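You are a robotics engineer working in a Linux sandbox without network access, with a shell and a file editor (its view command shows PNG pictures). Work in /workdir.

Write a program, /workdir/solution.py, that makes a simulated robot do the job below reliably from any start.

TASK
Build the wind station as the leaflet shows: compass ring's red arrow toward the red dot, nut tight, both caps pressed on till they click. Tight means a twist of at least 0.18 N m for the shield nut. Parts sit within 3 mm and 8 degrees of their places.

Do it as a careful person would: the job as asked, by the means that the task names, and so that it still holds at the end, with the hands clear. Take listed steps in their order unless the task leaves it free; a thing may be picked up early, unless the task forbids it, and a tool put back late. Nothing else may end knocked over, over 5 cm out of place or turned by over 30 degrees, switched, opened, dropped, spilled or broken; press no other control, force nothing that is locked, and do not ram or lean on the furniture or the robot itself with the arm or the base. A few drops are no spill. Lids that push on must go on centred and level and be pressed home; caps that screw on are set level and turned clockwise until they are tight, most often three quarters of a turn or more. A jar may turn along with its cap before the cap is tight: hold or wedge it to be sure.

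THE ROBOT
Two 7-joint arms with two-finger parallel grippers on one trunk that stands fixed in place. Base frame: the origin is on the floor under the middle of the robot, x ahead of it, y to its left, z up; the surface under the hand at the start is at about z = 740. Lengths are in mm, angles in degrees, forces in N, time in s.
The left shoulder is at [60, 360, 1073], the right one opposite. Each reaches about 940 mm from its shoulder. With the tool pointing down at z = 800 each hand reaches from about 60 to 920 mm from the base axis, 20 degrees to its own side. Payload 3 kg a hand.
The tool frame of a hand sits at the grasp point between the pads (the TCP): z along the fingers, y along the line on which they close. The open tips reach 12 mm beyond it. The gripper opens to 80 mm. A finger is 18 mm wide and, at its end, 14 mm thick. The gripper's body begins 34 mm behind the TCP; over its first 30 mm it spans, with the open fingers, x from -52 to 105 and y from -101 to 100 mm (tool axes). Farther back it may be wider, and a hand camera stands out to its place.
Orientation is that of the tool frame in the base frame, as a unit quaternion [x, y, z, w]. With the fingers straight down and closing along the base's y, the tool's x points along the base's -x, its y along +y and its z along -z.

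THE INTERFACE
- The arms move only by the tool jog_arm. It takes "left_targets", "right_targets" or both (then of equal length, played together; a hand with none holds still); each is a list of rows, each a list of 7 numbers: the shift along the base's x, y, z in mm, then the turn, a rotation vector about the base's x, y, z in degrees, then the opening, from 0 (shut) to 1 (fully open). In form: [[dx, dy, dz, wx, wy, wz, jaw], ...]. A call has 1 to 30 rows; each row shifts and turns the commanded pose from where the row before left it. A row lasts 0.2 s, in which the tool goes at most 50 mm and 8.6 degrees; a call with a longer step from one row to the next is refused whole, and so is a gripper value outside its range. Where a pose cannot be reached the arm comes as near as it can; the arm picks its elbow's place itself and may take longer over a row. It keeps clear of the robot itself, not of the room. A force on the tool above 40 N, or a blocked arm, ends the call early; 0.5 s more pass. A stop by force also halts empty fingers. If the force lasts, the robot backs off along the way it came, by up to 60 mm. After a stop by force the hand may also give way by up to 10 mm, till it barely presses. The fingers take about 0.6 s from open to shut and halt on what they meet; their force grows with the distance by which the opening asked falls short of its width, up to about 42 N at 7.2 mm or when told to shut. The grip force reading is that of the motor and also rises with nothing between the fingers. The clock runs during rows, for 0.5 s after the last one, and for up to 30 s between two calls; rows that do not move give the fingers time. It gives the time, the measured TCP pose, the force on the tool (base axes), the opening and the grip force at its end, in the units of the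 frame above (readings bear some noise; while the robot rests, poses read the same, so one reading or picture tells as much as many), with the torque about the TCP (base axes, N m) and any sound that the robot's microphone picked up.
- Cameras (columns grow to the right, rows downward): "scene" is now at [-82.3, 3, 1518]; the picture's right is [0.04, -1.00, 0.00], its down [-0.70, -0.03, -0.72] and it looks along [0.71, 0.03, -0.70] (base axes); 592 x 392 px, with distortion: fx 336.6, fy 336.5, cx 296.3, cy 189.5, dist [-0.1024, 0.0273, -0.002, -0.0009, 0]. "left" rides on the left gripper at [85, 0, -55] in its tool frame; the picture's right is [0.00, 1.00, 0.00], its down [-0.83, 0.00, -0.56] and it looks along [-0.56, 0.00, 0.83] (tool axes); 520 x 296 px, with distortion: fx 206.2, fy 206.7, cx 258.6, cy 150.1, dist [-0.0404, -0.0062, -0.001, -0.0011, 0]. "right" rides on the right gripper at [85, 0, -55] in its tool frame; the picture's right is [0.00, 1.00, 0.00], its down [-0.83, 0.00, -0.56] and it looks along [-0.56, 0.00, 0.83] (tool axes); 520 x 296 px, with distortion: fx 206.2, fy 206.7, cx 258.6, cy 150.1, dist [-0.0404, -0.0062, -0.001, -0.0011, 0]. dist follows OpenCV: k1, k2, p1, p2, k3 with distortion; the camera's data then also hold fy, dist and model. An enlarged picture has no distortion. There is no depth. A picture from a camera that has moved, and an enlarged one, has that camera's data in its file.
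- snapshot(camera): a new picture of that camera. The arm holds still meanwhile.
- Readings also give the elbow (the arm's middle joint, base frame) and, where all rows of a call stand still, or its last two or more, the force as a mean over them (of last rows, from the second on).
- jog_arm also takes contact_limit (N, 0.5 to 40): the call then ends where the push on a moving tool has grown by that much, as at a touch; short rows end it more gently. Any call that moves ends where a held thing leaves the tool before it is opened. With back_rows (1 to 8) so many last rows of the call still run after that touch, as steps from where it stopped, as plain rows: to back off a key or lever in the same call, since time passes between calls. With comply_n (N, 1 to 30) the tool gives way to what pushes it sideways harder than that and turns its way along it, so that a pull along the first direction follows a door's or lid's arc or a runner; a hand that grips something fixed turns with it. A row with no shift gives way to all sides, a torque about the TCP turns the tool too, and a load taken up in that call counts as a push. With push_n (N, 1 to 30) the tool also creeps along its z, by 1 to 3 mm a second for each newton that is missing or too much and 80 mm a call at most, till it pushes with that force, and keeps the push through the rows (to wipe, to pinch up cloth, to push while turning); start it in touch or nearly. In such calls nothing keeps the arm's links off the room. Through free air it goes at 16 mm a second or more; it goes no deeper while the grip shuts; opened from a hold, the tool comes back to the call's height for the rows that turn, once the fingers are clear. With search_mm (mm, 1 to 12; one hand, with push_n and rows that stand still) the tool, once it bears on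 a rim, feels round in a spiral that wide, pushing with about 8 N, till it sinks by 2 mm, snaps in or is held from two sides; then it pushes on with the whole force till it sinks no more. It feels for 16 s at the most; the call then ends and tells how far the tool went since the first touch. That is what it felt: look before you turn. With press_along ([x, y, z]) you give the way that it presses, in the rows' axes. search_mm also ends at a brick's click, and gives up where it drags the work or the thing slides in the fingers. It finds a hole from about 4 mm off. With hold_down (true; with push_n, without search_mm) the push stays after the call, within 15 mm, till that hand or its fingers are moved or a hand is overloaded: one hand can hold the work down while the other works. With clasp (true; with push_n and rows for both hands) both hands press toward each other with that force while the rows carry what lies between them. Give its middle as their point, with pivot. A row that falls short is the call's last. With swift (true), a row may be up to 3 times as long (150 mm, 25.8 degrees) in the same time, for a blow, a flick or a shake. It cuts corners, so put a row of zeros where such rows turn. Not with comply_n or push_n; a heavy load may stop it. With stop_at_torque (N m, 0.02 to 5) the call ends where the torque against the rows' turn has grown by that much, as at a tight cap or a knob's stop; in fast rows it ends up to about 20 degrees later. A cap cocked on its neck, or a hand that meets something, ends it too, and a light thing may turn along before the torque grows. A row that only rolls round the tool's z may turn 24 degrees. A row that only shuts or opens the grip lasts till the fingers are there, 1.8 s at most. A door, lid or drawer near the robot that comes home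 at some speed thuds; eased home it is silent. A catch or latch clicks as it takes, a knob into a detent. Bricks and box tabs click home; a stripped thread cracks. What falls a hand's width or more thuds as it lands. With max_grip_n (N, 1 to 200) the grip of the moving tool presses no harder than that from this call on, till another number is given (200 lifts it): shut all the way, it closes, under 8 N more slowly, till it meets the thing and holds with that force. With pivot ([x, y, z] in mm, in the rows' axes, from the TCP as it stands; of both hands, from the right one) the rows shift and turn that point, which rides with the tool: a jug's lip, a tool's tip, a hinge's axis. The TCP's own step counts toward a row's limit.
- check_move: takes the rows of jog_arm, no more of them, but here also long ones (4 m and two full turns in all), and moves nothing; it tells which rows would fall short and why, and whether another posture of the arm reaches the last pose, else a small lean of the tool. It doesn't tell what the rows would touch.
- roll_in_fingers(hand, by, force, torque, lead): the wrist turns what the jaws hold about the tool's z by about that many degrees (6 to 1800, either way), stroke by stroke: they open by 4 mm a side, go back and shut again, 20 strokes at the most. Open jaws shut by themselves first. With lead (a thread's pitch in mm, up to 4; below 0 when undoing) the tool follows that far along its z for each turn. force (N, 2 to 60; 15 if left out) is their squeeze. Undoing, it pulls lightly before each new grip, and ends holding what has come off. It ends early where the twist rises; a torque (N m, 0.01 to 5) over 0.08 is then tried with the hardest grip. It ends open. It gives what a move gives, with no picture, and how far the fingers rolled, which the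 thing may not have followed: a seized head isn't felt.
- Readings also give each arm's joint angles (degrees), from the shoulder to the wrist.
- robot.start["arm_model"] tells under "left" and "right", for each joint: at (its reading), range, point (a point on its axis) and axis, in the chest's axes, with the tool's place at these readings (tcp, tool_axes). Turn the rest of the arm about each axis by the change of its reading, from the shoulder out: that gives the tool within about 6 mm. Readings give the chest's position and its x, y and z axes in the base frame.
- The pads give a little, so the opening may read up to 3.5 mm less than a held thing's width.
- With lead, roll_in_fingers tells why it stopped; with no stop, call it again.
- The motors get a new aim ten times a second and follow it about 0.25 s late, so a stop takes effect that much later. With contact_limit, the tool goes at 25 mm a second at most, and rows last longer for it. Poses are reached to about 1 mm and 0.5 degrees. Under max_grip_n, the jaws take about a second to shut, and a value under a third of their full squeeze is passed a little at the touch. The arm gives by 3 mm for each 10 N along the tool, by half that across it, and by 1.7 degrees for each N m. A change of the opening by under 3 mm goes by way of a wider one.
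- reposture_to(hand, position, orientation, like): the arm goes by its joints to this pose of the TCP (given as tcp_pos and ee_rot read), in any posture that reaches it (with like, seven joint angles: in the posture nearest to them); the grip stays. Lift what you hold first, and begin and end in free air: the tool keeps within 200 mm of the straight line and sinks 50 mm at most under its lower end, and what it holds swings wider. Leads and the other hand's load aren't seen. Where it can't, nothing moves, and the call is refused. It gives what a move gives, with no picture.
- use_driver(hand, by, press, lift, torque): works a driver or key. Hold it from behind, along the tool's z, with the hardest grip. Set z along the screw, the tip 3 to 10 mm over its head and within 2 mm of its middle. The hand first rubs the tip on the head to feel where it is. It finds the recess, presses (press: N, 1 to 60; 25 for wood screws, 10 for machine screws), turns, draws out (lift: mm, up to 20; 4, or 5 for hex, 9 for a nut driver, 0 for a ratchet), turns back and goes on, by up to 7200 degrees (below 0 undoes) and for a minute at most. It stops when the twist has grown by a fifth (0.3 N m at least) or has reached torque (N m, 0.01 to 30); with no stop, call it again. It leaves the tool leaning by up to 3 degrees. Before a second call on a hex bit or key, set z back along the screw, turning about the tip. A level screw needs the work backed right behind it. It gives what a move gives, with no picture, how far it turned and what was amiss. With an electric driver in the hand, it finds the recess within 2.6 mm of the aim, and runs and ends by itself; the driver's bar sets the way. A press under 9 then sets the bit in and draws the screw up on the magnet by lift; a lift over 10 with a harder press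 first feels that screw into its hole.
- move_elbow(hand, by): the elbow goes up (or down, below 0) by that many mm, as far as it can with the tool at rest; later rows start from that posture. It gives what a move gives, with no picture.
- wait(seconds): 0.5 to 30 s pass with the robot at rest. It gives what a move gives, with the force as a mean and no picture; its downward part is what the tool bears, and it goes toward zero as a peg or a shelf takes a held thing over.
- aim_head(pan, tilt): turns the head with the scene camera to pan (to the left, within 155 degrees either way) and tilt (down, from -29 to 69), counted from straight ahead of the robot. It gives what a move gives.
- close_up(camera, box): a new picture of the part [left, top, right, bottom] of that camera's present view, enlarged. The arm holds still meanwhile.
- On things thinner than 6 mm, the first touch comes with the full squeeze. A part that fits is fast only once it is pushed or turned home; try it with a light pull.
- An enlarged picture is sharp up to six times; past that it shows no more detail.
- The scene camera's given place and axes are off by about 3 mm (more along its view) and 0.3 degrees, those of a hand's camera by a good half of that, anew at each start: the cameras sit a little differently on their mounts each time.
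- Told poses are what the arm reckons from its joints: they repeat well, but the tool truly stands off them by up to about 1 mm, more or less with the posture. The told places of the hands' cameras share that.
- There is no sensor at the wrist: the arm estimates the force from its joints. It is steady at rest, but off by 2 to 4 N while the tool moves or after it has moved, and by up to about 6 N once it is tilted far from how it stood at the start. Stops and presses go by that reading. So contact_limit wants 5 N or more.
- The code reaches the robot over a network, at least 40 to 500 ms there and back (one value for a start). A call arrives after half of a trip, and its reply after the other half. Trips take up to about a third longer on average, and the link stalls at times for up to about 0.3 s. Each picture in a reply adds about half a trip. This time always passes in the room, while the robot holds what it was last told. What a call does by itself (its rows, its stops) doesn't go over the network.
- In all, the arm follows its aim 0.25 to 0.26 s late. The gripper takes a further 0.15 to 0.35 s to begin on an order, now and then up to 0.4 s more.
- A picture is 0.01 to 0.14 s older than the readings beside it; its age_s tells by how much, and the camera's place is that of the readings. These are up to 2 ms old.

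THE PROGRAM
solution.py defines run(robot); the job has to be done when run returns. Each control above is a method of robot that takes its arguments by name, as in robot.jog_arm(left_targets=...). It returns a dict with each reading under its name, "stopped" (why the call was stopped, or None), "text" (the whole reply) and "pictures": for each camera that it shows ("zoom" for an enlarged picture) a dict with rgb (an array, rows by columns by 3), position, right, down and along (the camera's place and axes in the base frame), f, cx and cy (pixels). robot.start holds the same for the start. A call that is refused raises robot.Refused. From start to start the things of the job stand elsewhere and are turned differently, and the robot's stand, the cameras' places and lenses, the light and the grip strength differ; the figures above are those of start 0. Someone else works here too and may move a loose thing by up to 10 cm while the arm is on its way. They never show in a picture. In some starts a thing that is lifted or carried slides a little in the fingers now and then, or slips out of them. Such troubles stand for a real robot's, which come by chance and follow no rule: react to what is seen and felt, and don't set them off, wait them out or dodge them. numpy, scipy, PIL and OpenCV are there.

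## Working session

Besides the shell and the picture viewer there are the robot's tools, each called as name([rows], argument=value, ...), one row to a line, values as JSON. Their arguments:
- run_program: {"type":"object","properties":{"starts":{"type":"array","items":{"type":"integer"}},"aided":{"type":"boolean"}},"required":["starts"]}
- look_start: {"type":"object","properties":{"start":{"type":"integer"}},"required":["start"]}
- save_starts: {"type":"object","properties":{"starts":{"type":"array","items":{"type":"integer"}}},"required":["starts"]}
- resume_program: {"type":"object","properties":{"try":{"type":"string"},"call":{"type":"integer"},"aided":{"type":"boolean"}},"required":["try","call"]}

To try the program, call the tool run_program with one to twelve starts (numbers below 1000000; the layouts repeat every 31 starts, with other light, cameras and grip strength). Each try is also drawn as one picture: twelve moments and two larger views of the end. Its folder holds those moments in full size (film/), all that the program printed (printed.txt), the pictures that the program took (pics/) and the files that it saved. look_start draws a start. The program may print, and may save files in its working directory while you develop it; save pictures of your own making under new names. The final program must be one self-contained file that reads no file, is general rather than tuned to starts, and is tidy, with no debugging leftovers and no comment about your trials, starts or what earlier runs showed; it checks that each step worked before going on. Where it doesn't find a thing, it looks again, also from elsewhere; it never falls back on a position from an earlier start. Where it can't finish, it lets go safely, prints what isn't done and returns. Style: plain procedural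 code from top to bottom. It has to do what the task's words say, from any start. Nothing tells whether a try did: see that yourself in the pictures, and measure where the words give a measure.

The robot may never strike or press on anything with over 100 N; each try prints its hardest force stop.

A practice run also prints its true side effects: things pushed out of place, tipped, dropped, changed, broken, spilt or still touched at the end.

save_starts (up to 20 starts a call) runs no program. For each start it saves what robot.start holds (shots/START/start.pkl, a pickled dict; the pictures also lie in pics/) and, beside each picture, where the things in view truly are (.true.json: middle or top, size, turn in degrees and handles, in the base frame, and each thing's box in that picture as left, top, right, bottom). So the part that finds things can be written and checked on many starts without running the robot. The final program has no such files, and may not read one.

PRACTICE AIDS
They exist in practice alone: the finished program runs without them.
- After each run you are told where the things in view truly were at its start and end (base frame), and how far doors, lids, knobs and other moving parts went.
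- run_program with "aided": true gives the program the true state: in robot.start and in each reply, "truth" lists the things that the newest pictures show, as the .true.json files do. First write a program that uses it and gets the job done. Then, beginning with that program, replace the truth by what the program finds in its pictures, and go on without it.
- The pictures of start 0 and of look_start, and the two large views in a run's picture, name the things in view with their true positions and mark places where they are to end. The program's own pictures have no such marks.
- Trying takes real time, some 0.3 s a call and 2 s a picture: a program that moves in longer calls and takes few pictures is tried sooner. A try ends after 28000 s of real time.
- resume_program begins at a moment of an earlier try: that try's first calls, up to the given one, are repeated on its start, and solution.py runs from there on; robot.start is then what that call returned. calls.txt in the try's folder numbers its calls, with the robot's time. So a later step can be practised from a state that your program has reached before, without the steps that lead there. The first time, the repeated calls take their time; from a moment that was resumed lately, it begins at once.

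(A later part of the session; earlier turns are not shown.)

```bash
cd /workdir && cat src/g_build.py src/i_run.py; cat off.py ed.py
```

```text
# ---------------------------------------------------------------- nut and caps

NUT_START, NUT_HOME, NUT_TWIST = 109.0, 101.5, 0.18


def stands_fast(job, hand, arc):
    """Turns the nut in short steps. Tells whether it bore the twist, so that its corners forced the fingers apart."""
    idle, widths, twists = job["now"][hand + "_wrist_torque"][2], [], []
    for pose in arc:
        reply = play(job, hand, [pose], [0], max_grip_n=28)
        widths.append(reply[hand + "_width"])
        twists.append(reply[hand + "_wrist_torque"][2] - idle)
    return max(widths - np.minimum.accumulate(widths)) > 0.65 and max(twists) > NUT_TWIST


def tighten(job, hand):
    """Turns the nut down stroke by stroke, till it sits on the roof and has stood fast twice."""
    nut, = of_kind(job["mounted"], "shield nut")
    point, fast = GRIPS["shield nut"][0][0], 0
    for stroke in range(70):
        axis = nut["pose"][:3, 3]
        arc = [shift(*axis) @ grip_pose(point, outward(job, hand, axis) - 8.2 * step, 38) for step in range(-9, 10)]
        arc = [pose for pose in arc if ease(job, hand, pose) > 2 and spare_reach(job, hand, pose) > 18]
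        if stroke == 0:
            travel(job, hand, raised(arc[0], 35), FULL_GAP)
        if stroke % 5 == 0 or fast:
            change = follow(job, hand, [nut], 4, (2, 2, 2, 0, 0, 0))
            displace(without(station(job), nut), shift(*change[:2, 3]))
            arc = [change @ pose for pose in arc]
        to_go = nut["pose"][2, 3] - job["beam"]["pose"][2, 3] - NUT_HOME
        if fast == 2:
            break
        move(job, hand, arc[0], gap=38, stride=10)
        settle(job, hand, arc[0], 1.1)
        arc[0] = job["aim"][hand]
        if to_go < 1.2 or stroke > 45 or fast:
            fast += stands_fast(job, hand, arc)
        else:
            play(job, hand, arc, [0] * len(arc))
    move(job, hand, raised(job["aim"][hand], 35), gap=38, stride=15, max_grip_n=200)
    if fast < 2 or to_go > 2.5:
        raise Mishap("the nut does not come tight on the roof")
    measure_beam(job)


def clicks_home(job, hand):
    """Presses the cap in the fingers down till it clicks; if nothing is heard, a light pull tells whether it is fast."""
    for force in (13, 18, 23):
        if not job["heard"]:
            press(job, hand, force)
    if job["heard"]:
        return True
    feel(job, hand, raised(job["aim"][hand], 2))
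    return bool(feel(job, hand, raised(job["aim"][hand], 14), stride=2, contact_limit=7))


# ---------------------------------------------------------------- hubs and racks

# How far a rack may be shifted outward and twisted before it is slid along its length, in order of choice.
SIDESTEPS = [(0, 0), (12, 0), (12, 6), (24, 0), (24, 6), (24, 12), (30, 18), (0, -6), (-12, -12), (-15, 0), (-30, 0)]


def on_hub(job, hub):
    return [hub] + [thing for thing in job["mounted"] if HUB.get(thing["kind"]) == hub["kind"]]


def turn_hub(job, hand, hub, yaw, within):
    """Turns a hub to the yaw by straddling the socket on the robot's side, or the tail's fin, and leading it round."""
    period = LOOKS[hub["kind"]][1]
    for _ in range(6):
        axis, by = hub["pose"][:3, 3], wrapped(yaw - yaw_of(hub["pose"]))
        if abs(by) < within:
            return
        azimuth, best = outward(job, hand, axis), 180 - np.clip(by / 2, -30, 30)
        first = best + wrapped(yaw_of(hub["pose"]) - azimuth - best, period)
        last = np.clip(first + by, 85, 275)
        by_fin = any(abs(wrapped(yaw_of(tail["pose"]) - azimuth - first)) < 45
                     for tail in of_kind(on_hub(job, hub), "tail"))
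        spot, gap = ([82, 0, 57], 7) if by_fin else ([26, 0, 14], 19.5)
        arc = [leaning(axis + carried(turn(z=azimuth + angle), spot), azimuth, 14) @ turn(z=-angle) @ shift(z=-8)
               for angle in np.linspace(first, last, int(abs(last - first) / 7) + 2)]
        travel(job, hand, raised(arc[0], 32), 32)
        move(job, hand, arc[0], stride=5, contact_limit=9)
        play(job, hand, arc + arc[-1:] * 2, [gap] * (len(arc) + 2))
        move(job, hand, raised(arc[-1], 65), gap=32, stride=15)
        displace(on_hub(job, hub), about(axis, last - first))
        follow(job, hand, on_hub(job, hub), 3, (2, 2, 0, 0, 0, 5), range(-period // 2, period // 2, 5))
    raise Mishap(f"the {hub['kind']} does not stay where it is turned")


def free_socket(job, hand, hub):
    """The seat of an empty socket that faces away from the arm; the hub is turned if none does."""
    options = []
    for angle in range(0, 360, LOOKS[hub["kind"]][1]):
        socket = turn(z=angle) @ shift(SOCKET_X, 0, SOCKET_Z)
        seat = hub["pose"] @ socket
        if all(length(seat[:2, 3] - thing["pose"][:2, 3]) > 10 for thing in on_hub(job, hub)):
            options.append((wrapped(outward(job, hand, seat[:3, 3]) + 12 * SIDE[hand] - yaw_of(seat)), socket))
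    by, socket = min(options, key=lambda option: abs(option[0]))
    turn_hub(job, hand, hub, yaw_of(hub["pose"]) + by, 22)
    return hub["pose"] @ socket


def in_rack(job, rack):
    """The parts that stand in the rack, nearest first."""
    spots = [(carried(inverse(rack["pose"]), thing["pose"][:3, 3]), thing) for thing in job["things"]
             if HOLDER.get(thing["kind"]) == rack["kind"]]
    return [thing for (x, y, z), thing in sorted(spots, key=lambda entry: entry[0][0])
            if abs(x) < MODELS[rack["kind"]]["high"][0] and abs(y) < 8 and z > 25]


def end_grips(hand, rack, head):
    """Tool poses in a rack's frame, one finger on its near end and one behind the head at x = head; with their gaps."""
    end = -MODELS[rack["kind"]]["high"][0]
    for lean in (10, 15, 20, 25, 30, 34):
        span, sine, cosine = head + 6.4 - end, np.sin(np.radians(lean)), np.cos(np.radians(lean))
        drop = (span * sine + 7) / cosine
        gap = span * cosine + drop * sine
        yield leaning([end, 0, 41 - drop], 0, lean) @ shift(gap / 2, 0, -12) @ turn(z=-90 * SIDE[hand]), gap


def rack_grips(job, hand, rack):
    """The free grips by which a rack can be slid: by its end and its first part, or else by its sides."""
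    parts, half, pose = in_rack(job, rack), MODELS[rack["kind"]]["high"][0], rack["pose"]
    by_end = end_grips(hand, rack, carried(inverse(pose), parts[0]["pose"][:3, 3])[0]) if parts else []
    by_sides = [(grip_pose((x, 25), 0, lean), 45) for x in np.linspace(8 - half, half - 8, 5) for lean in (5, 20, 34)]
    return [(grip, gap) for grips, touched in ((by_end, parts), (by_sides, [])) for grip, gap in grips
            if clearance(hand_bodies(pose @ grip, gap + 12), obstacles(job, rack, *touched)) > 2]


def plan_slide(job, hand, rack, enough):
    """The least slide of a rack that is enough, which is a test on the change of its pose.

    Gives the tool in the rack's frame, its gap, and the rack's poses aside of where it stands and at the end.
    """
    group, start, grips = [rack] + in_rack(job, rack), rack["pose"], rack_grips(job, hand, rack)
    home = job["homes"].setdefault(rack["kind"], start)
    drawn = carried(inverse(start), home[:3, 3])[0]
    limits = [(body, min(clearance(as_bodies(group), [body]) - 1.5, 6)) for body in obstacles(job, *group)]
    for aside, twist in SIDESTEPS:
        line = home @ shift(y=aside * SIDE[hand]) @ turn(z=-twist * SIDE[hand])
        usable = [(grip, gap) for grip, gap in grips
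                  if gap < 66 and min(ease(job, hand, pose @ grip) for pose in (start, line @ shift(-drawn))) > 4]
        for (grip, gap), step in itertools.product(usable[:1], (15, -15)):
            for way in np.arange(drawn, 320 if step > 0 else -30, step):
                end = line @ shift(-way)
                moving = as_bodies(group, end @ inverse(start)) + hand_bodies(end @ grip, gap + 12)
                overhang = TABLE_FRONT - carried(end, MODELS[rack["kind"]]["corners"])[:, 0].min()
                touches = any(clearance(moving, [body]) < limit for body, limit in limits)
                if touches or overhang > 20 or ease(job, hand, end @ grip) < 2:
                    break
                if enough(end @ inverse(start)):
                    return grip, gap, line @ shift(-drawn), end
    raise Mishap(f"the {rack['kind']} cannot be slid as far as needed")


def come_to_rack(job, hand, rack, grip, gap):
    travel(job, hand, raised(rack["pose"] @ grip, 70), FULL_GAP)
    follow(job, hand, [rack] + in_rack(job, rack), 10, (5, 5, 0, 0, 0, 5), range(-8, 9, 2))
    move(job, hand, raised(rack["pose"] @ grip, 35), gap=gap + 12)
    move(job, hand, rack["pose"] @ grip, stride=5, contact_limit=9)


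def leave_rack(job, hand, rack, gap, pose):
    group = [rack] + in_rack(job, rack)
    displace(group, pose @ inverse(rack["pose"]))
    move(job, hand, raised(job["aim"][hand], 70), gap=gap + 12, stride=15)
    follow(job, hand, group, 18, (5, 5, 0, 0, 0, 5), range(-14, 15, 2))


def slide_rack(job, hand, rack, enough):
    grip, gap, beside, end = plan_slide(job, hand, rack, enough)
    come_to_rack(job, hand, rack, grip, gap)
    move(job, hand, beside @ grip, end @ grip, gap=gap - 3, stride=10)
    leave_rack(job, hand, rack, gap, end)


def fetch_rack(job, hand, rack, part, seat):
    """Slides a rack to where the hand can take the part out of it."""
    tools = [upright(part["pose"]) @ plan["grip"] for plan in grip_plans(job, hand, part, seat) if plan["at seat"] > 7]
    bodies = obstacles(job, rack, *in_rack(job, rack))
    slide_rack(job, hand, rack, lambda change: any(merit(job, hand, change @ tool, 27, bodies) > 6.5 for tool in tools))


def return_rack(job, hand, kind):
    """Pushes an emptied rack back along its length to where it stood."""
    for rack in of_kind(job["things"], kind):
        way = carried(inverse(rack["pose"]), job["homes"].get(kind, rack["pose"])[:3, 3])[0]
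        if way > 20:
            end, head = rack["pose"] @ shift(way), 30 - MODELS[kind]["high"][0]
            grip, gap = max(end_grips(hand, rack, head), key=lambda option: min(ease(job, hand, end @ option[0]), 6))
            come_to_rack(job, hand, rack, grip, gap)
            move(job, hand, end @ grip, gap=gap, stride=10)
            leave_rack(job, hand, rack, gap, end)


def align_hub(job, hand, kind, yaw, period):
    """Turns a hub till an arm of the kind points along the beam as in the leaflet."""
    for arm in of_kind(job["mounted"], kind)[:1]:
        hub, = of_kind(job["mounted"], HUB[kind])
        by = wrapped(yaw_of(job["beam"]["pose"]) + yaw - yaw_of(arm["pose"]), period)
        turn_hub(job, hand, hub, yaw_of(hub["pose"]) + by, 3)
# ---------------------------------------------------------------- the leaflet

# For each kind: the height of its seat over the table, and by how much it is higher when it meets its pin or socket.
SEATS = {"shield plate": (25, 86), "shield roof": (79, 32), "shield nut": (NUT_START, 7), "compass ring": (38, 28),
         "bearing": (66, 42), "rotor hub": (73, 35), "vane hub": (73, 35), "cap": (98, 10)}
PLATE_PITCH = 18.0


def fetch(job, hand, kind, seat):
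    """Gets a part of the kind into the fingers; one that has strayed comes first. Gives the seat, turned to suit."""
    for _ in range(4):
        parts = of_kind(job["things"], kind)
        parts.sort(key=lambda part: length(part["pose"][:3, 3] - job["shoulder"][hand]))
        parts = [part for part in parts if part["doubted"]][:1] or (parts[-1:] if kind in HUB else parts)
        if not parts:
            raise Mishap(f"no {kind} is in sight")
        if tilt_of(parts[0]["pose"]) < 7:
            for rack in of_kind(job["things"], HOLDER.get(kind)):
                if not without(parts, *in_rack(job, rack)) and choose_grip(job, [hand], parts, seat)["merit"] < 3:
                    fetch_rack(job, hand, rack, parts[0], seat)
            if choose_grip(job, [hand, OTHER[hand]], parts, seat)["merit"] > 1:
                return pick(job, hand, parts, seat)
        if take_stray(job, hand, parts[0], seat) and kind in HUB:
            return best_seat(job, seat)
        if not examine(job, kind, lay_down(job, SIDE[hand])):
            break
    raise Mishap(f"the {kind} does not lie as it was set down")


def seat_load(job, seat, entry, hub):
    """Brings the load home to its seat, lining it up anew if it jams. Gives the seat as it was last seen."""
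    kind, hand = job["load"]["kind"], job["load"]["hand"]
    top, short = 70 if kind == "compass ring" else entry, 3 * (kind == "cap")
    for _ in range(3):
        seat = line_up(job, seat, top, hub)
        job["offered"] = {"kind": kind, "hand": hand, "entry": entry,
                          "pose": inverse((hub or job["beam"])["pose"]) @ seat}
        seat = hover(job, seat, top)
        job["heard"] = []
        if lower(job, raised(seat, short), entry - short) and (kind != "cap" or clicks_home(job, hand)):
            return seat
        move(job, hand, at_level(job["aim"][hand], (seat @ inverse(job["load"]["held"]))[2, 3] + top + 13), stride=6)
    raise Mishap(f"the {kind} does not go down to its seat")


def mount(job, hand, kind, number=1):
    """Puts the part of that kind and number in its place: on the middle rod, or on the post on the hand's side."""
    if len(of_kind(job["mounted"], kind)) == number:
        return
    post, hub = 0 if kind.startswith("shield") else -POST_X * SIDE[hand], None
    if kind in HUB:
        hub, = of_kind(job["mounted"], HUB[kind])
        seat, entry = free_socket(job, hand, hub), PEG
    else:
        below = PLATE_PITCH * (number - 1) * (kind == "shield plate")
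        seat = job["beam"]["pose"] @ shift(post, 0, SEATS[kind][0] + below) @ turn(z=-90)
        entry = SEATS[kind][1] - below
    seat = fetch(job, hand, kind, seat)
    hand = job["load"]["hand"]
    part = {"kind": kind, "pose": seat_load(job, seat, entry, hub)}
    release(job)
    if not (kind == "cap" and job["heard"] or is_seated(job, hand, part)):
        raise Mishap(f"the {kind} does not sit in its place")
    take_as_mounted(job, part)
    if hub or kind in HUB.values():
        follow(job, hand, on_hub(job, hub or part), 3, (1, 1, 0, 0, 0, 5), range(-30, 31, 5))


STEPS = [
    ("setting up the left camera", calibrate, "left"),
    ("setting up the right camera", calibrate, "right"),
    ("finding the parts", survey),
    ("the first plate", mount, "right", "shield plate", 1),
    ("the second plate", mount, "right", "shield plate", 2),
    ("the third plate", mount, "right", "shield plate", 3),
    ("the roof", mount, "right", "shield roof"),
    ("setting on the nut", mount, "right", "shield nut"),
    ("tightening the nut", tighten, "right"),
    ("the compass ring", mount, "right", "compass ring"),
    ("the vane's bearing", mount, "right", "bearing", 1),
    ("the rotor's bearing", mount, "left", "bearing", 2),
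    ("the rotor hub", mount, "left", "rotor hub"),
    ("the vane hub", mount, "right", "vane hub"),
    ("the vane's cap", mount, "right", "cap", 1),
    ("the rotor's cap", mount, "left", "cap", 2),
    ("the first scoop", mount, "left", "scoop", 1),
    ("the second scoop", mount, "left", "scoop", 2),
    ("the third scoop", mount, "left", "scoop", 3),
    ("the tail", mount, "right", "tail"),
    ("the pointer", mount, "right", "pointer"),
]
TIDYING = [
    ("putting the scoops' rack back", return_rack, "left", "scoop rack"),
    ("putting the vane's rack back", return_rack, "right", "vane rack"),
    ("turning the rotor as the leaflet shows", align_hub, "left", "scoop", 0, 120),
    ("turning the vane as the leaflet shows", align_hub, "right", "pointer", 180, 360),
]


# ---------------------------------------------------------------- the whole job

TRIES = 7


def let_go(job):
    """Draws back the empty hands, sets down what is still held, and parks the arms."""
    if job["load"] and not holds(job, job["load"]):
        job["load"] = None
    for hand in SIDE:
        aim = job["aim"][hand] = tool_pose(job, hand)
        if job["load"] and job["load"]["hand"] == hand:
            feel(job, hand, at_level(aim, TABLE + 150), stride=8)
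        else:
            back = aim @ shift(z=-70 * (tilt_of(aim) < 150 and aim[2, 3] > HIGH))
            gap = opening_for(job["now"][hand + "_width"])
            feel(job, hand, at_level(back, HIGH), gap=gap, stride=15, max_grip_n=200)
    if job["load"]:
        lay_down(job, SIDE[job["load"]["hand"]])
    for hand in SIDE:
        park(job, hand)


def attempt(job, name, action, *arguments):
    """Does a step; after a mishap it lets go, looks at everything anew and tries again. Tells whether it got done."""
    for tries in range(TRIES):
        try:
            if tries and action is not let_go:
                let_go(job)
                if job["beam"]:
                    survey(job)
            action(job, *arguments)
            return True
        except (Mishap, job["robot"].Refused) as trouble:
            print(f"Trouble with {name}: {trouble}")
    return False


def run(robot):
    job = connect(robot)
    left_over = list(STEPS)
    while left_over and attempt(job, *left_over[0]):
        del left_over[0]
    left_over += [step for step in TIDYING + [("clearing the hands", let_go)] if not attempt(job, *step)]
    print("Not done: " + ", ".join(step[0] for step in left_over) if left_over else "The wind station is built.")
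from vw import *
import time
for f in 'd_robot e_survey f_handle g_build h_stray i_run'.split(): exec(open('src/%s.py'%f).read())
def ck(run,tag):
    return pickle.load(open(f'runs/{run}/ck_{tag}.pkl','rb'))
import re
def sub(p,*pairs):
    p='/workdir/src/'+p; s=open(p).read()
    for a,b in zip(pairs[::2],pairs[1::2]):
        assert s.count(a)==1,(p,a,s.count(a)); s=s.replace(a,b)
    open(p,'w').write(s)
def put(name,text):
    """replaces the top-level function of this name, wherever it is"""
    import glob
    for p in sorted(glob.glob('/workdir/src/[a-x]_*.py')):
        s=open(p).read(); m=re.search(r'^def %s\(.*?(?=^\n\n\S|\Z)'%name,s,re.S|re.M)
        if m:
            t=text.strip('\n')+'\n' if text.strip() else ''
            open(p,'w').write(re.sub(r'\n{4,}','\n\n\n',s[:m.start()]+t+s[m.end():])); return
    raise KeyError(name)
```

```bash
cd /workdir && cat src/d_robot.py src/e_survey.py; cat vw.py
```

```text
# ---------------------------------------------------------------- moving

SIDE = {"left": 1, "right": -1}
OTHER = {"left": "right", "right": "left"}
FULL_GAP = 80.0
CAMERA_AT = (85.0, 0.0, -55.0)
HIGH = TABLE + 190
ELBOW_UP = [0, 10, 0, 125, 0, 50, -120]


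def connect(robot):
    """The record that all steps share: readings, commanded poses, camera data and the known things."""
    job = {"robot": robot, "now": dict(robot.start), "beam": None, "mounted": [], "things": [], "load": None,
           "lifted": None, "offered": None, "spent": [], "heard": [], "homes": {}, "aim": {}, "gap": {},
           "shoulder": {}, "stretch": {}, "lens": {}, "mount": {}, "bias": {}, "fix": {}}
    for camera, picture in robot.start["pictures"].items():
        job["lens"][camera] = {"f": picture["f"], "centre": np.array([picture["cx"], picture["cy"]]),
                               "size": np.array(picture["rgb"].shape[1::-1]), "k": picture.get("dist", (0, 0))[:2]}
        job["fix"][camera] = np.eye(4)
        job["mount"][camera] = camera_pose(picture)
    for hand in SIDE:
        joints = np.array(robot.start["arm_model"][hand]["point"]) + robot.start["chest position"]
        job["shoulder"][hand] = joints[0]
        job["stretch"][hand] = length(joints[3] - joints[0]) + length(joints[4] - joints[3])
        job["aim"][hand] = tool_pose(job, hand)
        job["gap"][hand] = FULL_GAP
        job["bias"][hand] = shift(*carried(tool_pose(job, hand), CAMERA_AT) - job["mount"][hand][:3, 3])
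        job["mount"][hand] = inverse(tool_pose(job, hand)) @ job["bias"][hand] @ job["mount"][hand]
    return job


def call(job, control, **arguments):
    reply = getattr(job["robot"], control)(**arguments)
    job["now"].update(reply)
    job["heard"] += [reply["heard"]] if reply.get("heard") else []
    return reply


def tool_pose(job, hand):
    pose = shift(*job["now"][hand + "_tcp_pos"])
    pose[:3, :3] = Rotation.from_quat(job["now"][hand + "_ee_rot"]).as_matrix()
    return pose


def leaning(point, azimuth, lean):
    """The tool at the point, its fingers tipped from straight down toward the azimuth, its camera on top."""
    return shift(*point) @ turn(z=azimuth) @ turn(y=-lean) @ turn(x=180)


def outward(job, hand, point):
    return bearing_of(point - job["shoulder"][hand])


def spare_reach(job, hand, pose):
    """By how much the arm could stretch farther than the tool pose needs."""
    shoulder = carried(inverse(pose), job["shoulder"][hand])
    return job["stretch"][hand] - np.hypot(length(shoulder[:2]) - 88, shoulder[2] + 207)


def attitude(job, hand, pose):
    """How the tool is tipped from straight down (about x and y) and how far the wrist is swung from outward."""
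    axis = np.array([pose[1, 2], -pose[0, 2]])
    tip = axis * (180 - tilt_of(pose)) / max(length(axis), 1e-9)
    swing = (yaw_of(turn(*-tip) @ pose) - outward(job, hand, pose[:3, 3])) * SIDE[hand]
    return np.r_[tip, 135 + wrapped(swing - 135)]


def ease(job, hand, pose):
    """The smaller of the arm's spare reach and the wrist's spare swing at the tool pose."""
    swing = attitude(job, hand, pose)[2]
    return min(spare_reach(job, hand, pose) - 5, swing + 20, 290 - swing)


def way_to(job, hand, start, goal, stride):
    """The poses, one for each row, on the straight way from start to goal."""
    first, last = attitude(job, hand, start), attitude(job, hand, goal)
    line = goal[:3, 3] - start[:3, 3]
    count = int(length(line) / stride) + 1
    while True:
        poses = [start]
        for share in np.arange(1, count + 1) / count:
            point, (tip_x, tip_y, swing) = start[:3, 3] + share * line, first + share * (last - first)
            azimuth = outward(job, hand, point) + swing * SIDE[hand]
            poses.append(shift(*point) @ turn(tip_x, tip_y) @ turn(z=azimuth) @ turn(x=180))
        sharpest = max(length(step_between(before, after)[3:]) for before, after in zip(poses, poses[1:]))
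        if sharpest < 8.3:
            return poses[1:]
        count = int(count * sharpest / 8.3) + 1


def play(job, hand, poses, gaps=None, **options):
    """Runs through the poses, one a row. Gives the last reply; where the tool ends elsewhere, that is the new aim."""
    rows = []
    for pose, gap in zip(poses, gaps or [job["gap"][hand]] * len(poses)):
        step = step_between(job["aim"][hand], pose)
        count = int(max(length(step[:3]) / 49, length(step[3:]) / 8.5)) + 1
        step = (step / count).round(1)
        job["aim"][hand], job["gap"][hand] = nudged(job["aim"][hand], count * step), gap
        rows += [step.tolist() + [float(np.clip(gap / FULL_GAP, 0, 1))]] * count
    for begin in range(0, len(rows), 30):
        reply = call(job, "jog_arm", **{hand + "_targets": rows[begin:begin + 30]}, **options)
        if reply["stopped"]:
            break
    error = step_between(job["aim"][hand], tool_pose(job, hand))
    if reply["stopped"] or length(error[:3]) > 2 or length(error[3:]) > 1:
        job["aim"][hand] = tool_pose(job, hand)
    return reply


def way_through(job, hand, goals, stride):
    """The poses from the present aim through the goals, with a rest at each corner."""
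    poses = [job["aim"][hand]]
    for goal in goals:
        if length(step_between(poses[-1], goal)) > 0.15:
            poses += way_to(job, hand, poses[-1], goal, stride) + [goal]
    return poses


def feel(job, hand, *goals, stride=40.0, gap=None, **options):
    """Sets the fingers' gap, then moves through the goals. Gives the reason if it was stopped on the way."""
    poses = way_through(job, hand, goals, stride)
    if gap in (None, job["gap"][hand]):
        poses, gap = poses[1:], job["gap"][hand]
    return play(job, hand, poses, [gap] * len(poses), **options)["stopped"] if poses else None


def move(job, hand, *goals, **options):
    stopped = feel(job, hand, *goals, **options)
    if stopped:
        raise Mishap(f"a move of the {hand} hand was {stopped}")


def set_gap(job, hand, gap, **options):
    play(job, hand, [job["aim"][hand]], [gap], **options)


def press(job, hand, force, **options):
    play(job, hand, [job["aim"][hand]] * 5, push_n=force, press_along=[0, 0, -1], **options)
    job["aim"][hand] = tool_pose(job, hand)


def settle(job, hand, goal, within):
    """Makes up for what the joints' friction keeps the tool from the goal."""
    for _ in range(3):
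        error = step_between(tool_pose(job, hand), goal)
        if length(error[:2]) < within and abs(error[2]) < 0.9:
            break
        move(job, hand, nudged(job["aim"][hand], error * [0.8, 0.8, 0.8, 0.5, 0.5, 0.5]))


def elbow_strayed(job, hand, by):
    return np.abs(np.subtract(job["now"][hand + "_joint angles"], ELBOW_UP))[[0, 2, 4]].max() > by


def park(job, hand):
    """Takes the hand out of the way, and brings its elbow back up if it has strayed."""
    rest = leaning([480, 500 * SIDE[hand], HIGH + 50], 70 * SIDE[hand], 0)
    if length(step_between(job["aim"][hand], rest)) > 5:
        move(job, hand, at_level(job["aim"][hand], HIGH), rest, stride=48)
        if elbow_strayed(job, hand, 45):
            call(job, "reposture_to", hand=hand, position=rest[:3, 3].tolist(), like=ELBOW_UP,
                 orientation=Rotation.from_matrix(rest[:3, :3]).as_quat().tolist())
            job["aim"][hand] = tool_pose(job, hand)


# ---------------------------------------------------------------- looking

def close_up(job, camera, points, margin):
    """A close-up that shows the points with a margin round them."""
    lens = job["lens"][camera]
    pose = job["mount"][camera] if camera == "scene" else tool_pose(job, camera) @ job["mount"][camera]
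    local = carried(inverse(pose @ job["fix"][camera]), points)
    depth = np.maximum(local[:, 2:], 30)
    flat = np.vstack([local[:, :2] - margin, local[:, :2] + margin]) / np.vstack([depth, depth])
    bend = np.minimum((flat ** 2).sum(1, keepdims=True), 2)
    pixels = lens["centre"] + lens["f"] * flat * (1 + lens["k"][0] * bend + lens["k"][1] * bend ** 2)
    low, high = np.clip(pixels.min(0), 0, lens["size"]), np.clip(pixels.max(0), 0, lens["size"])
    half = lens["size"] / 2 * np.clip(((high - low) / lens["size"]).max(), 1 / 6, 0.9)
    middle = np.clip((low + high) / 2, half, lens["size"] - half)
    box = np.r_[middle - half, middle + half].round(1).clip(0, np.tile(lens["size"], 2))
    picture = call(job, "close_up", camera=camera, box=box.tolist())["pictures"]["zoom"]
    if camera == "scene":
        return as_view(picture, camera_pose(picture) @ job["fix"][camera])
    tool = job["bias"][camera] @ camera_pose(picture) @ inverse(job["mount"][camera])
    fingers = finger_shape(job["now"][camera + "_width"]), tool
    return dict(as_view(picture, tool @ job["mount"][camera] @ job["fix"][camera], [fingers]), tool=tool)


def in_tool_frame(view):
    back = inverse(view["tool"])
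    return dict(view, pose=back @ view["pose"], screens=[(model, back @ pose) for model, pose in view["screens"]])


def calibrate(job, hand):
    """Finds how the hand's camera sits on its mount from its picture of the open fingers."""
    for x, y in ((640, 480), (720, 520), (700, 420)):
        move(job, hand, leaning([x, y * SIDE[hand], HIGH], 10 * SIDE[hand], 40), gap=FULL_GAP, stride=48)
        fingers = finger_shape(job["now"][hand + "_width"])
        view = in_tool_frame(close_up(job, hand, carried(tool_pose(job, hand), [[0, -55, 3], [0, 55, 3]]), 6))
        pose, support = search(fingers, [shift(x) for x in np.arange(-7.5, 8, 1.5)], dict(view, screens=[]), 7,
                               (4, 4, 4, 0.1, 0.02, 0.1), (1, 2), 6)
        if support > 0.5:
            job["fix"][hand] = inverse(job["mount"][hand]) @ inverse(pose) @ view["pose"]
            return
    raise Mishap(f"the {hand} camera does not show the fingers clearly")

# ---------------------------------------------------------------- finding things with the head camera

# Ranges of log(red / green), log(blue / green) and log(brightness), each relative to the table top.
COLOURS = {
    "white": ((0.04, 0.36), (0.0, 0.3), (0.3, 9)),
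    "black": ((-0.04, 0.36), (-0.04, 0.32), (-9, -0.65)),
    "dark": ((0.06, 0.45), (-0.1, 0.45), (-9, 0.1)),
    "steel": ((0.06, 0.45), (-0.1, 0.45), (-9, 9)),
    "blue": ((-9, -0.14), (0.38, 9), (-9, 9)),
    "navy": ((-0.2, 0.3), (0.33, 9), (-0.9, 0.2)),
    "green": ((-9, -0.2), (-9, -0.05), (-0.9, 9)),
    "orange": ((0.66, 9), (-9, -0.12), (-9, 9)),
    "red": ((0.75, 9), (-0.25, 9), (-9, 9)),
    "wood": ((0.31, 0.64), (-0.44, -0.07), (-0.9, 9)),
    "gold": ((0.2, 0.68), (-9, -0.45), (-9, 9)),
}
# For each kind: its colours and the turn after which it looks the same again (0 for a round thing).
LOOKS = {
    "shield plate": (("white",), 0), "shield roof": (("green",), 0), "shield nut": (("black",), 0),
    "compass ring": (("white",), 360), "bearing": (("navy",), 0), "cap": (("red",), 0),
    "rotor hub": (("black",), 120), "vane hub": (("blue",), 180), "scoop": (("orange",), 360),
    "pointer": (("blue", "gold"), 360), "tail": (("blue",), 360),
    "scoop rack": (("wood",), 180), "vane rack": (("wood",), 180), "tray": (("wood",), 180),
}
KIT = {"shield plate": 3, "shield roof": 1, "shield nut": 1, "compass ring": 1, "bearing": 2, "cap": 2,
       "rotor hub": 1, "vane hub": 1, "scoop": 3, "pointer": 1, "tail": 1}
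HUB = {"scoop": "rotor hub", "pointer": "vane hub", "tail": "vane hub"}
HOLDER = {"bearing": "tray", "cap": "tray", "scoop": "scoop rack", "pointer": "vane rack", "tail": "vane rack"}


def balanced(view):
    """The view's colours relative to that of the green table top."""
    rgb = view["rgb"] + 8
    cloth = rgb[rgb[..., 1] > 1.04 * rgb[..., [0, 2]].max(2)]
    return rgb / np.median(cloth if len(cloth) > 5000 else rgb.reshape(-1, 3), axis=0)


def tinted(view, colours):
    red, green, blue = np.log(cv2.GaussianBlur(colours, (0, 0), 1)).transpose(2, 0, 1)
    return dict(view, tint=np.dstack([red - green, blue - green, (red + green + blue) / 3]))


def joined(tiles, f=1400.0):
    """One view made of several close-ups from the same place."""
    spans = [(np.array([[0, 0], tile["rgb"].shape[1::-1]]) - tile["centre"]) * f / tile["f"] for tile in tiles]
    low, high = np.min(spans, axis=(0, 1)), np.max(spans, axis=(0, 1))
    size = tuple(int(extent) for extent in high - low)
    total, weights = np.zeros(size[::-1] + (3,), np.float32), np.full(size[::-1] + (1,), 1e-6, np.float32)
    for tile in tiles:
        rgb, zoom = balanced(tile), f / tile["f"]
        warp = np.c_[np.eye(2) * zoom, -tile["centre"] * zoom - low]
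        weight = np.outer(np.hanning(rgb.shape[0]), np.hanning(rgb.shape[1])).astype(np.float32)
        weight = cv2.warpAffine(weight, warp, size)[..., None]
        total += weight * cv2.warpAffine(rgb, warp, size, flags=cv2.INTER_CUBIC, borderMode=cv2.BORDER_REPLICATE)
        weights += weight
    colours = np.maximum((total + 1e-6) / weights, 0.02)
    return tinted(as_view({"rgb": 90 * colours, "f": f, "cx": -low[0], "cy": -low[1]}, tiles[0]["pose"]), colours)


def colour_mask(view, colours):
    masks = [((view["tint"] > low) & (view["tint"] < high)).all(2)
             for low, high in (np.transpose(COLOURS[colour]) for colour in colours)]
    return cv2.morphologyEx(np.any(masks, axis=0).astype(np.uint8), cv2.MORPH_CLOSE, np.ones((5, 5), np.uint8))


def silhouette(view, solids, pose):
    """The area that the solids cover in the view, cut to its box, and that box's upper left corner."""
    shapes = [project(view, carried(pose, solid)) for solid in solids]
    corner = np.floor(np.vstack(shapes).min(0)).astype(int)
    area = np.zeros(np.ceil(np.vstack(shapes).max(0) - corner + 1).astype(int)[::-1], np.uint8)
    for pixels in shapes:
        cv2.fillConvexPoly(area, cv2.convexHull((pixels - corner).round().astype(np.int32)), 1)
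    return area, corner


def coverage(view, mask, solids, pose):
    """The share of the solids' picture that the mask covers."""
    area, corner = silhouette(view, solids, pose)
    pixels = np.argwhere(area)[:, ::-1] + corner
    column, row = pixels[in_frame(view, pixels, 0)].T
    return mask[row, column].sum() / len(pixels)


def lay_over(view, blob, corner, model, pose):
    """Slides the model over the table till it covers the most of the blob. Gives how alike they are, and the pose."""
    area, origin = silhouette(view, model["solids"], pose)
    padded = np.pad(blob, [(extent, extent) for extent in area.shape])
    overlaps = cv2.matchTemplate(padded, area, cv2.TM_CCORR)
    shared = overlaps.max()
    way = np.argwhere(overlaps > 0.98 * shared).mean(0)[::-1] + corner - area.shape[::-1] - origin
    middle = carried(pose, model["middle"])
    moved = shift(*on_level(view, project(view, middle) + way, middle[2]) - middle) @ pose
    return shared / (area.sum() + blob.sum() - shared), moved


def sightings(view, kind, rests, taken):
    """The fits of a kind to the free blobs of its colour as (score, pose). rests: the ways that it may lie."""
    model, (colours, period) = MODELS[kind], LOOKS[kind]
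    mask = colour_mask(view, colours) & (1 - taken)
    count, labels, boxes, middles = cv2.connectedComponentsWithStats(cv2.dilate(mask, np.ones((11, 11), np.uint8)))
    found = []
    for label in range(1, count):
        left, top, wide, high, _ = boxes[label]
        box = np.s_[top:top + high, left:left + wide]
        blob = mask[box] * (labels[box] == label)
        if blob.sum() < 60 or max(wide, high) > 12 * model["radius"]:
            continue
        for rest in rests:
            middle = carried(rest, model["middle"])
            place = shift(*on_level(view, middles[label], middle[2])[:2])
            yaws = np.arange(0, max(period if tilt_of(rest) % 180 < 1 else 360, 1), min(350 // model["radius"], 10))
            laid = [lay_over(view, blob, (left, top), model, place @ turn(z=yaw) @ shift(*-middle[:2]) @ rest)
                    for yaw in yaws]
            best = max(alike for alike, _ in laid)
            if best > 0.15:
                poses = [pose for alike, pose in laid if alike > 0.8 * best]
                pose, support = search(model, poses, view, 7, (9, 9, 0, 0, 0, 9 * (len(yaws) > 1)))
                found.append((support * np.sqrt(coverage(view, mask, model["solids"], pose)), pose))
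    return found


def find_beam(view):
    """The beam's pose, from its orange post at one end and its red dot at the other."""
    spots = []
    for colour, height, least in (("orange", 42, 500), ("red", 24, 20)):
        _, _, boxes, middles = cv2.connectedComponentsWithStats(colour_mask(view, [colour]))
        spots.append([on_level(view, middle, TABLE + height)[:2]
                      for box, middle in zip(boxes[1:], middles[1:]) if box[4] > least])
    fits = [(None, 0.0)]
    for post in spots[0]:
        for dot in spots[1]:
            if abs(length(dot - post) - np.hypot(2 * POST_X, 37)) < 10:
                pose = shift(*post, TABLE) @ turn(z=bearing_of(dot - post) + bearing_of([2 * POST_X, 37]))
                fits.append(search(MODELS["beam"], [pose @ shift(POST_X)], view, 8, (9, 9, 0, 0, 0, 3)))
    return max(fits, key=lambda fit: fit[1])


def stored_rest(kind):
    """How a kind lies when it has not been touched."""
    if kind not in HOLDER:
        return shift(z=TABLE)
    return shift(z=TABLE + 10) if HOLDER[kind] == "tray" else shift(z=TABLE + 30.3) @ turn(y=2.7)


def covered(view, bodies):
    """The mask of what the bodies cover in the view."""
    mask = np.zeros(view["rgb"].shape[:2], np.uint8)
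    for model, pose in bodies:
        for solid in model["solids"]:
            pixels = project(view, carried(pose, solid)).clip(-9999, 9999)
            cv2.fillConvexPoly(mask, cv2.convexHull(pixels.round().astype(np.int32)), 1)
    return mask


def take_stock(view, wanted, known):
    """The best sightings of the wanted kinds (a list with repeats) that hide neither each other nor known bodies."""
    taken, things, wanted, before = covered(view, known) | 1 - covered(view, [WORKSPACE]), [], list(wanted), -1
    while len(things) > before:
        before = len(things)
        seen = [(score, kind, pose) for kind in sorted(set(wanted))
                for score, pose in sightings(view, kind, [stored_rest(kind)], taken)]
        for score, kind, pose in sorted(seen, key=lambda entry: -entry[0]):
            if score > 0.2 and kind in wanted and coverage(view, taken, MODELS[kind]["solids"], pose) < 0.5:
                things.append({"kind": kind, "pose": pose, "doubted": False})
                wanted.remove(kind)
                taken |= covered(view, [(MODELS[kind], pose)])
    return things


from dims import *
def views(run):
    out={}
    for r in pickle.load(open(f'runs/{run}/views.pkl','rb')):
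        v=as_view({'rgb':r['rgb'],'f':r['f'],'cx':r['centre'][0],'cy':r['centre'][1]},r['pose'],
                  [(MODELS[k] if k in MODELS else finger_shape(2*(h[1]-25.5)),p) for k,h,p in r['screens']])
        v.update(fit=r['fit'],guess=r['guess'],kind=r['kind'],tool=r['tool']); out[r['n']]=v
    return out
def P(pose):
    r = Rotation.from_matrix(pose[:3, :3]).as_euler("ZYX", degrees=True)
    return "[%.2f %.2f %.2f | y%.1f p%.1f r%.1f]" % (*pose[:3, 3], *r)
```

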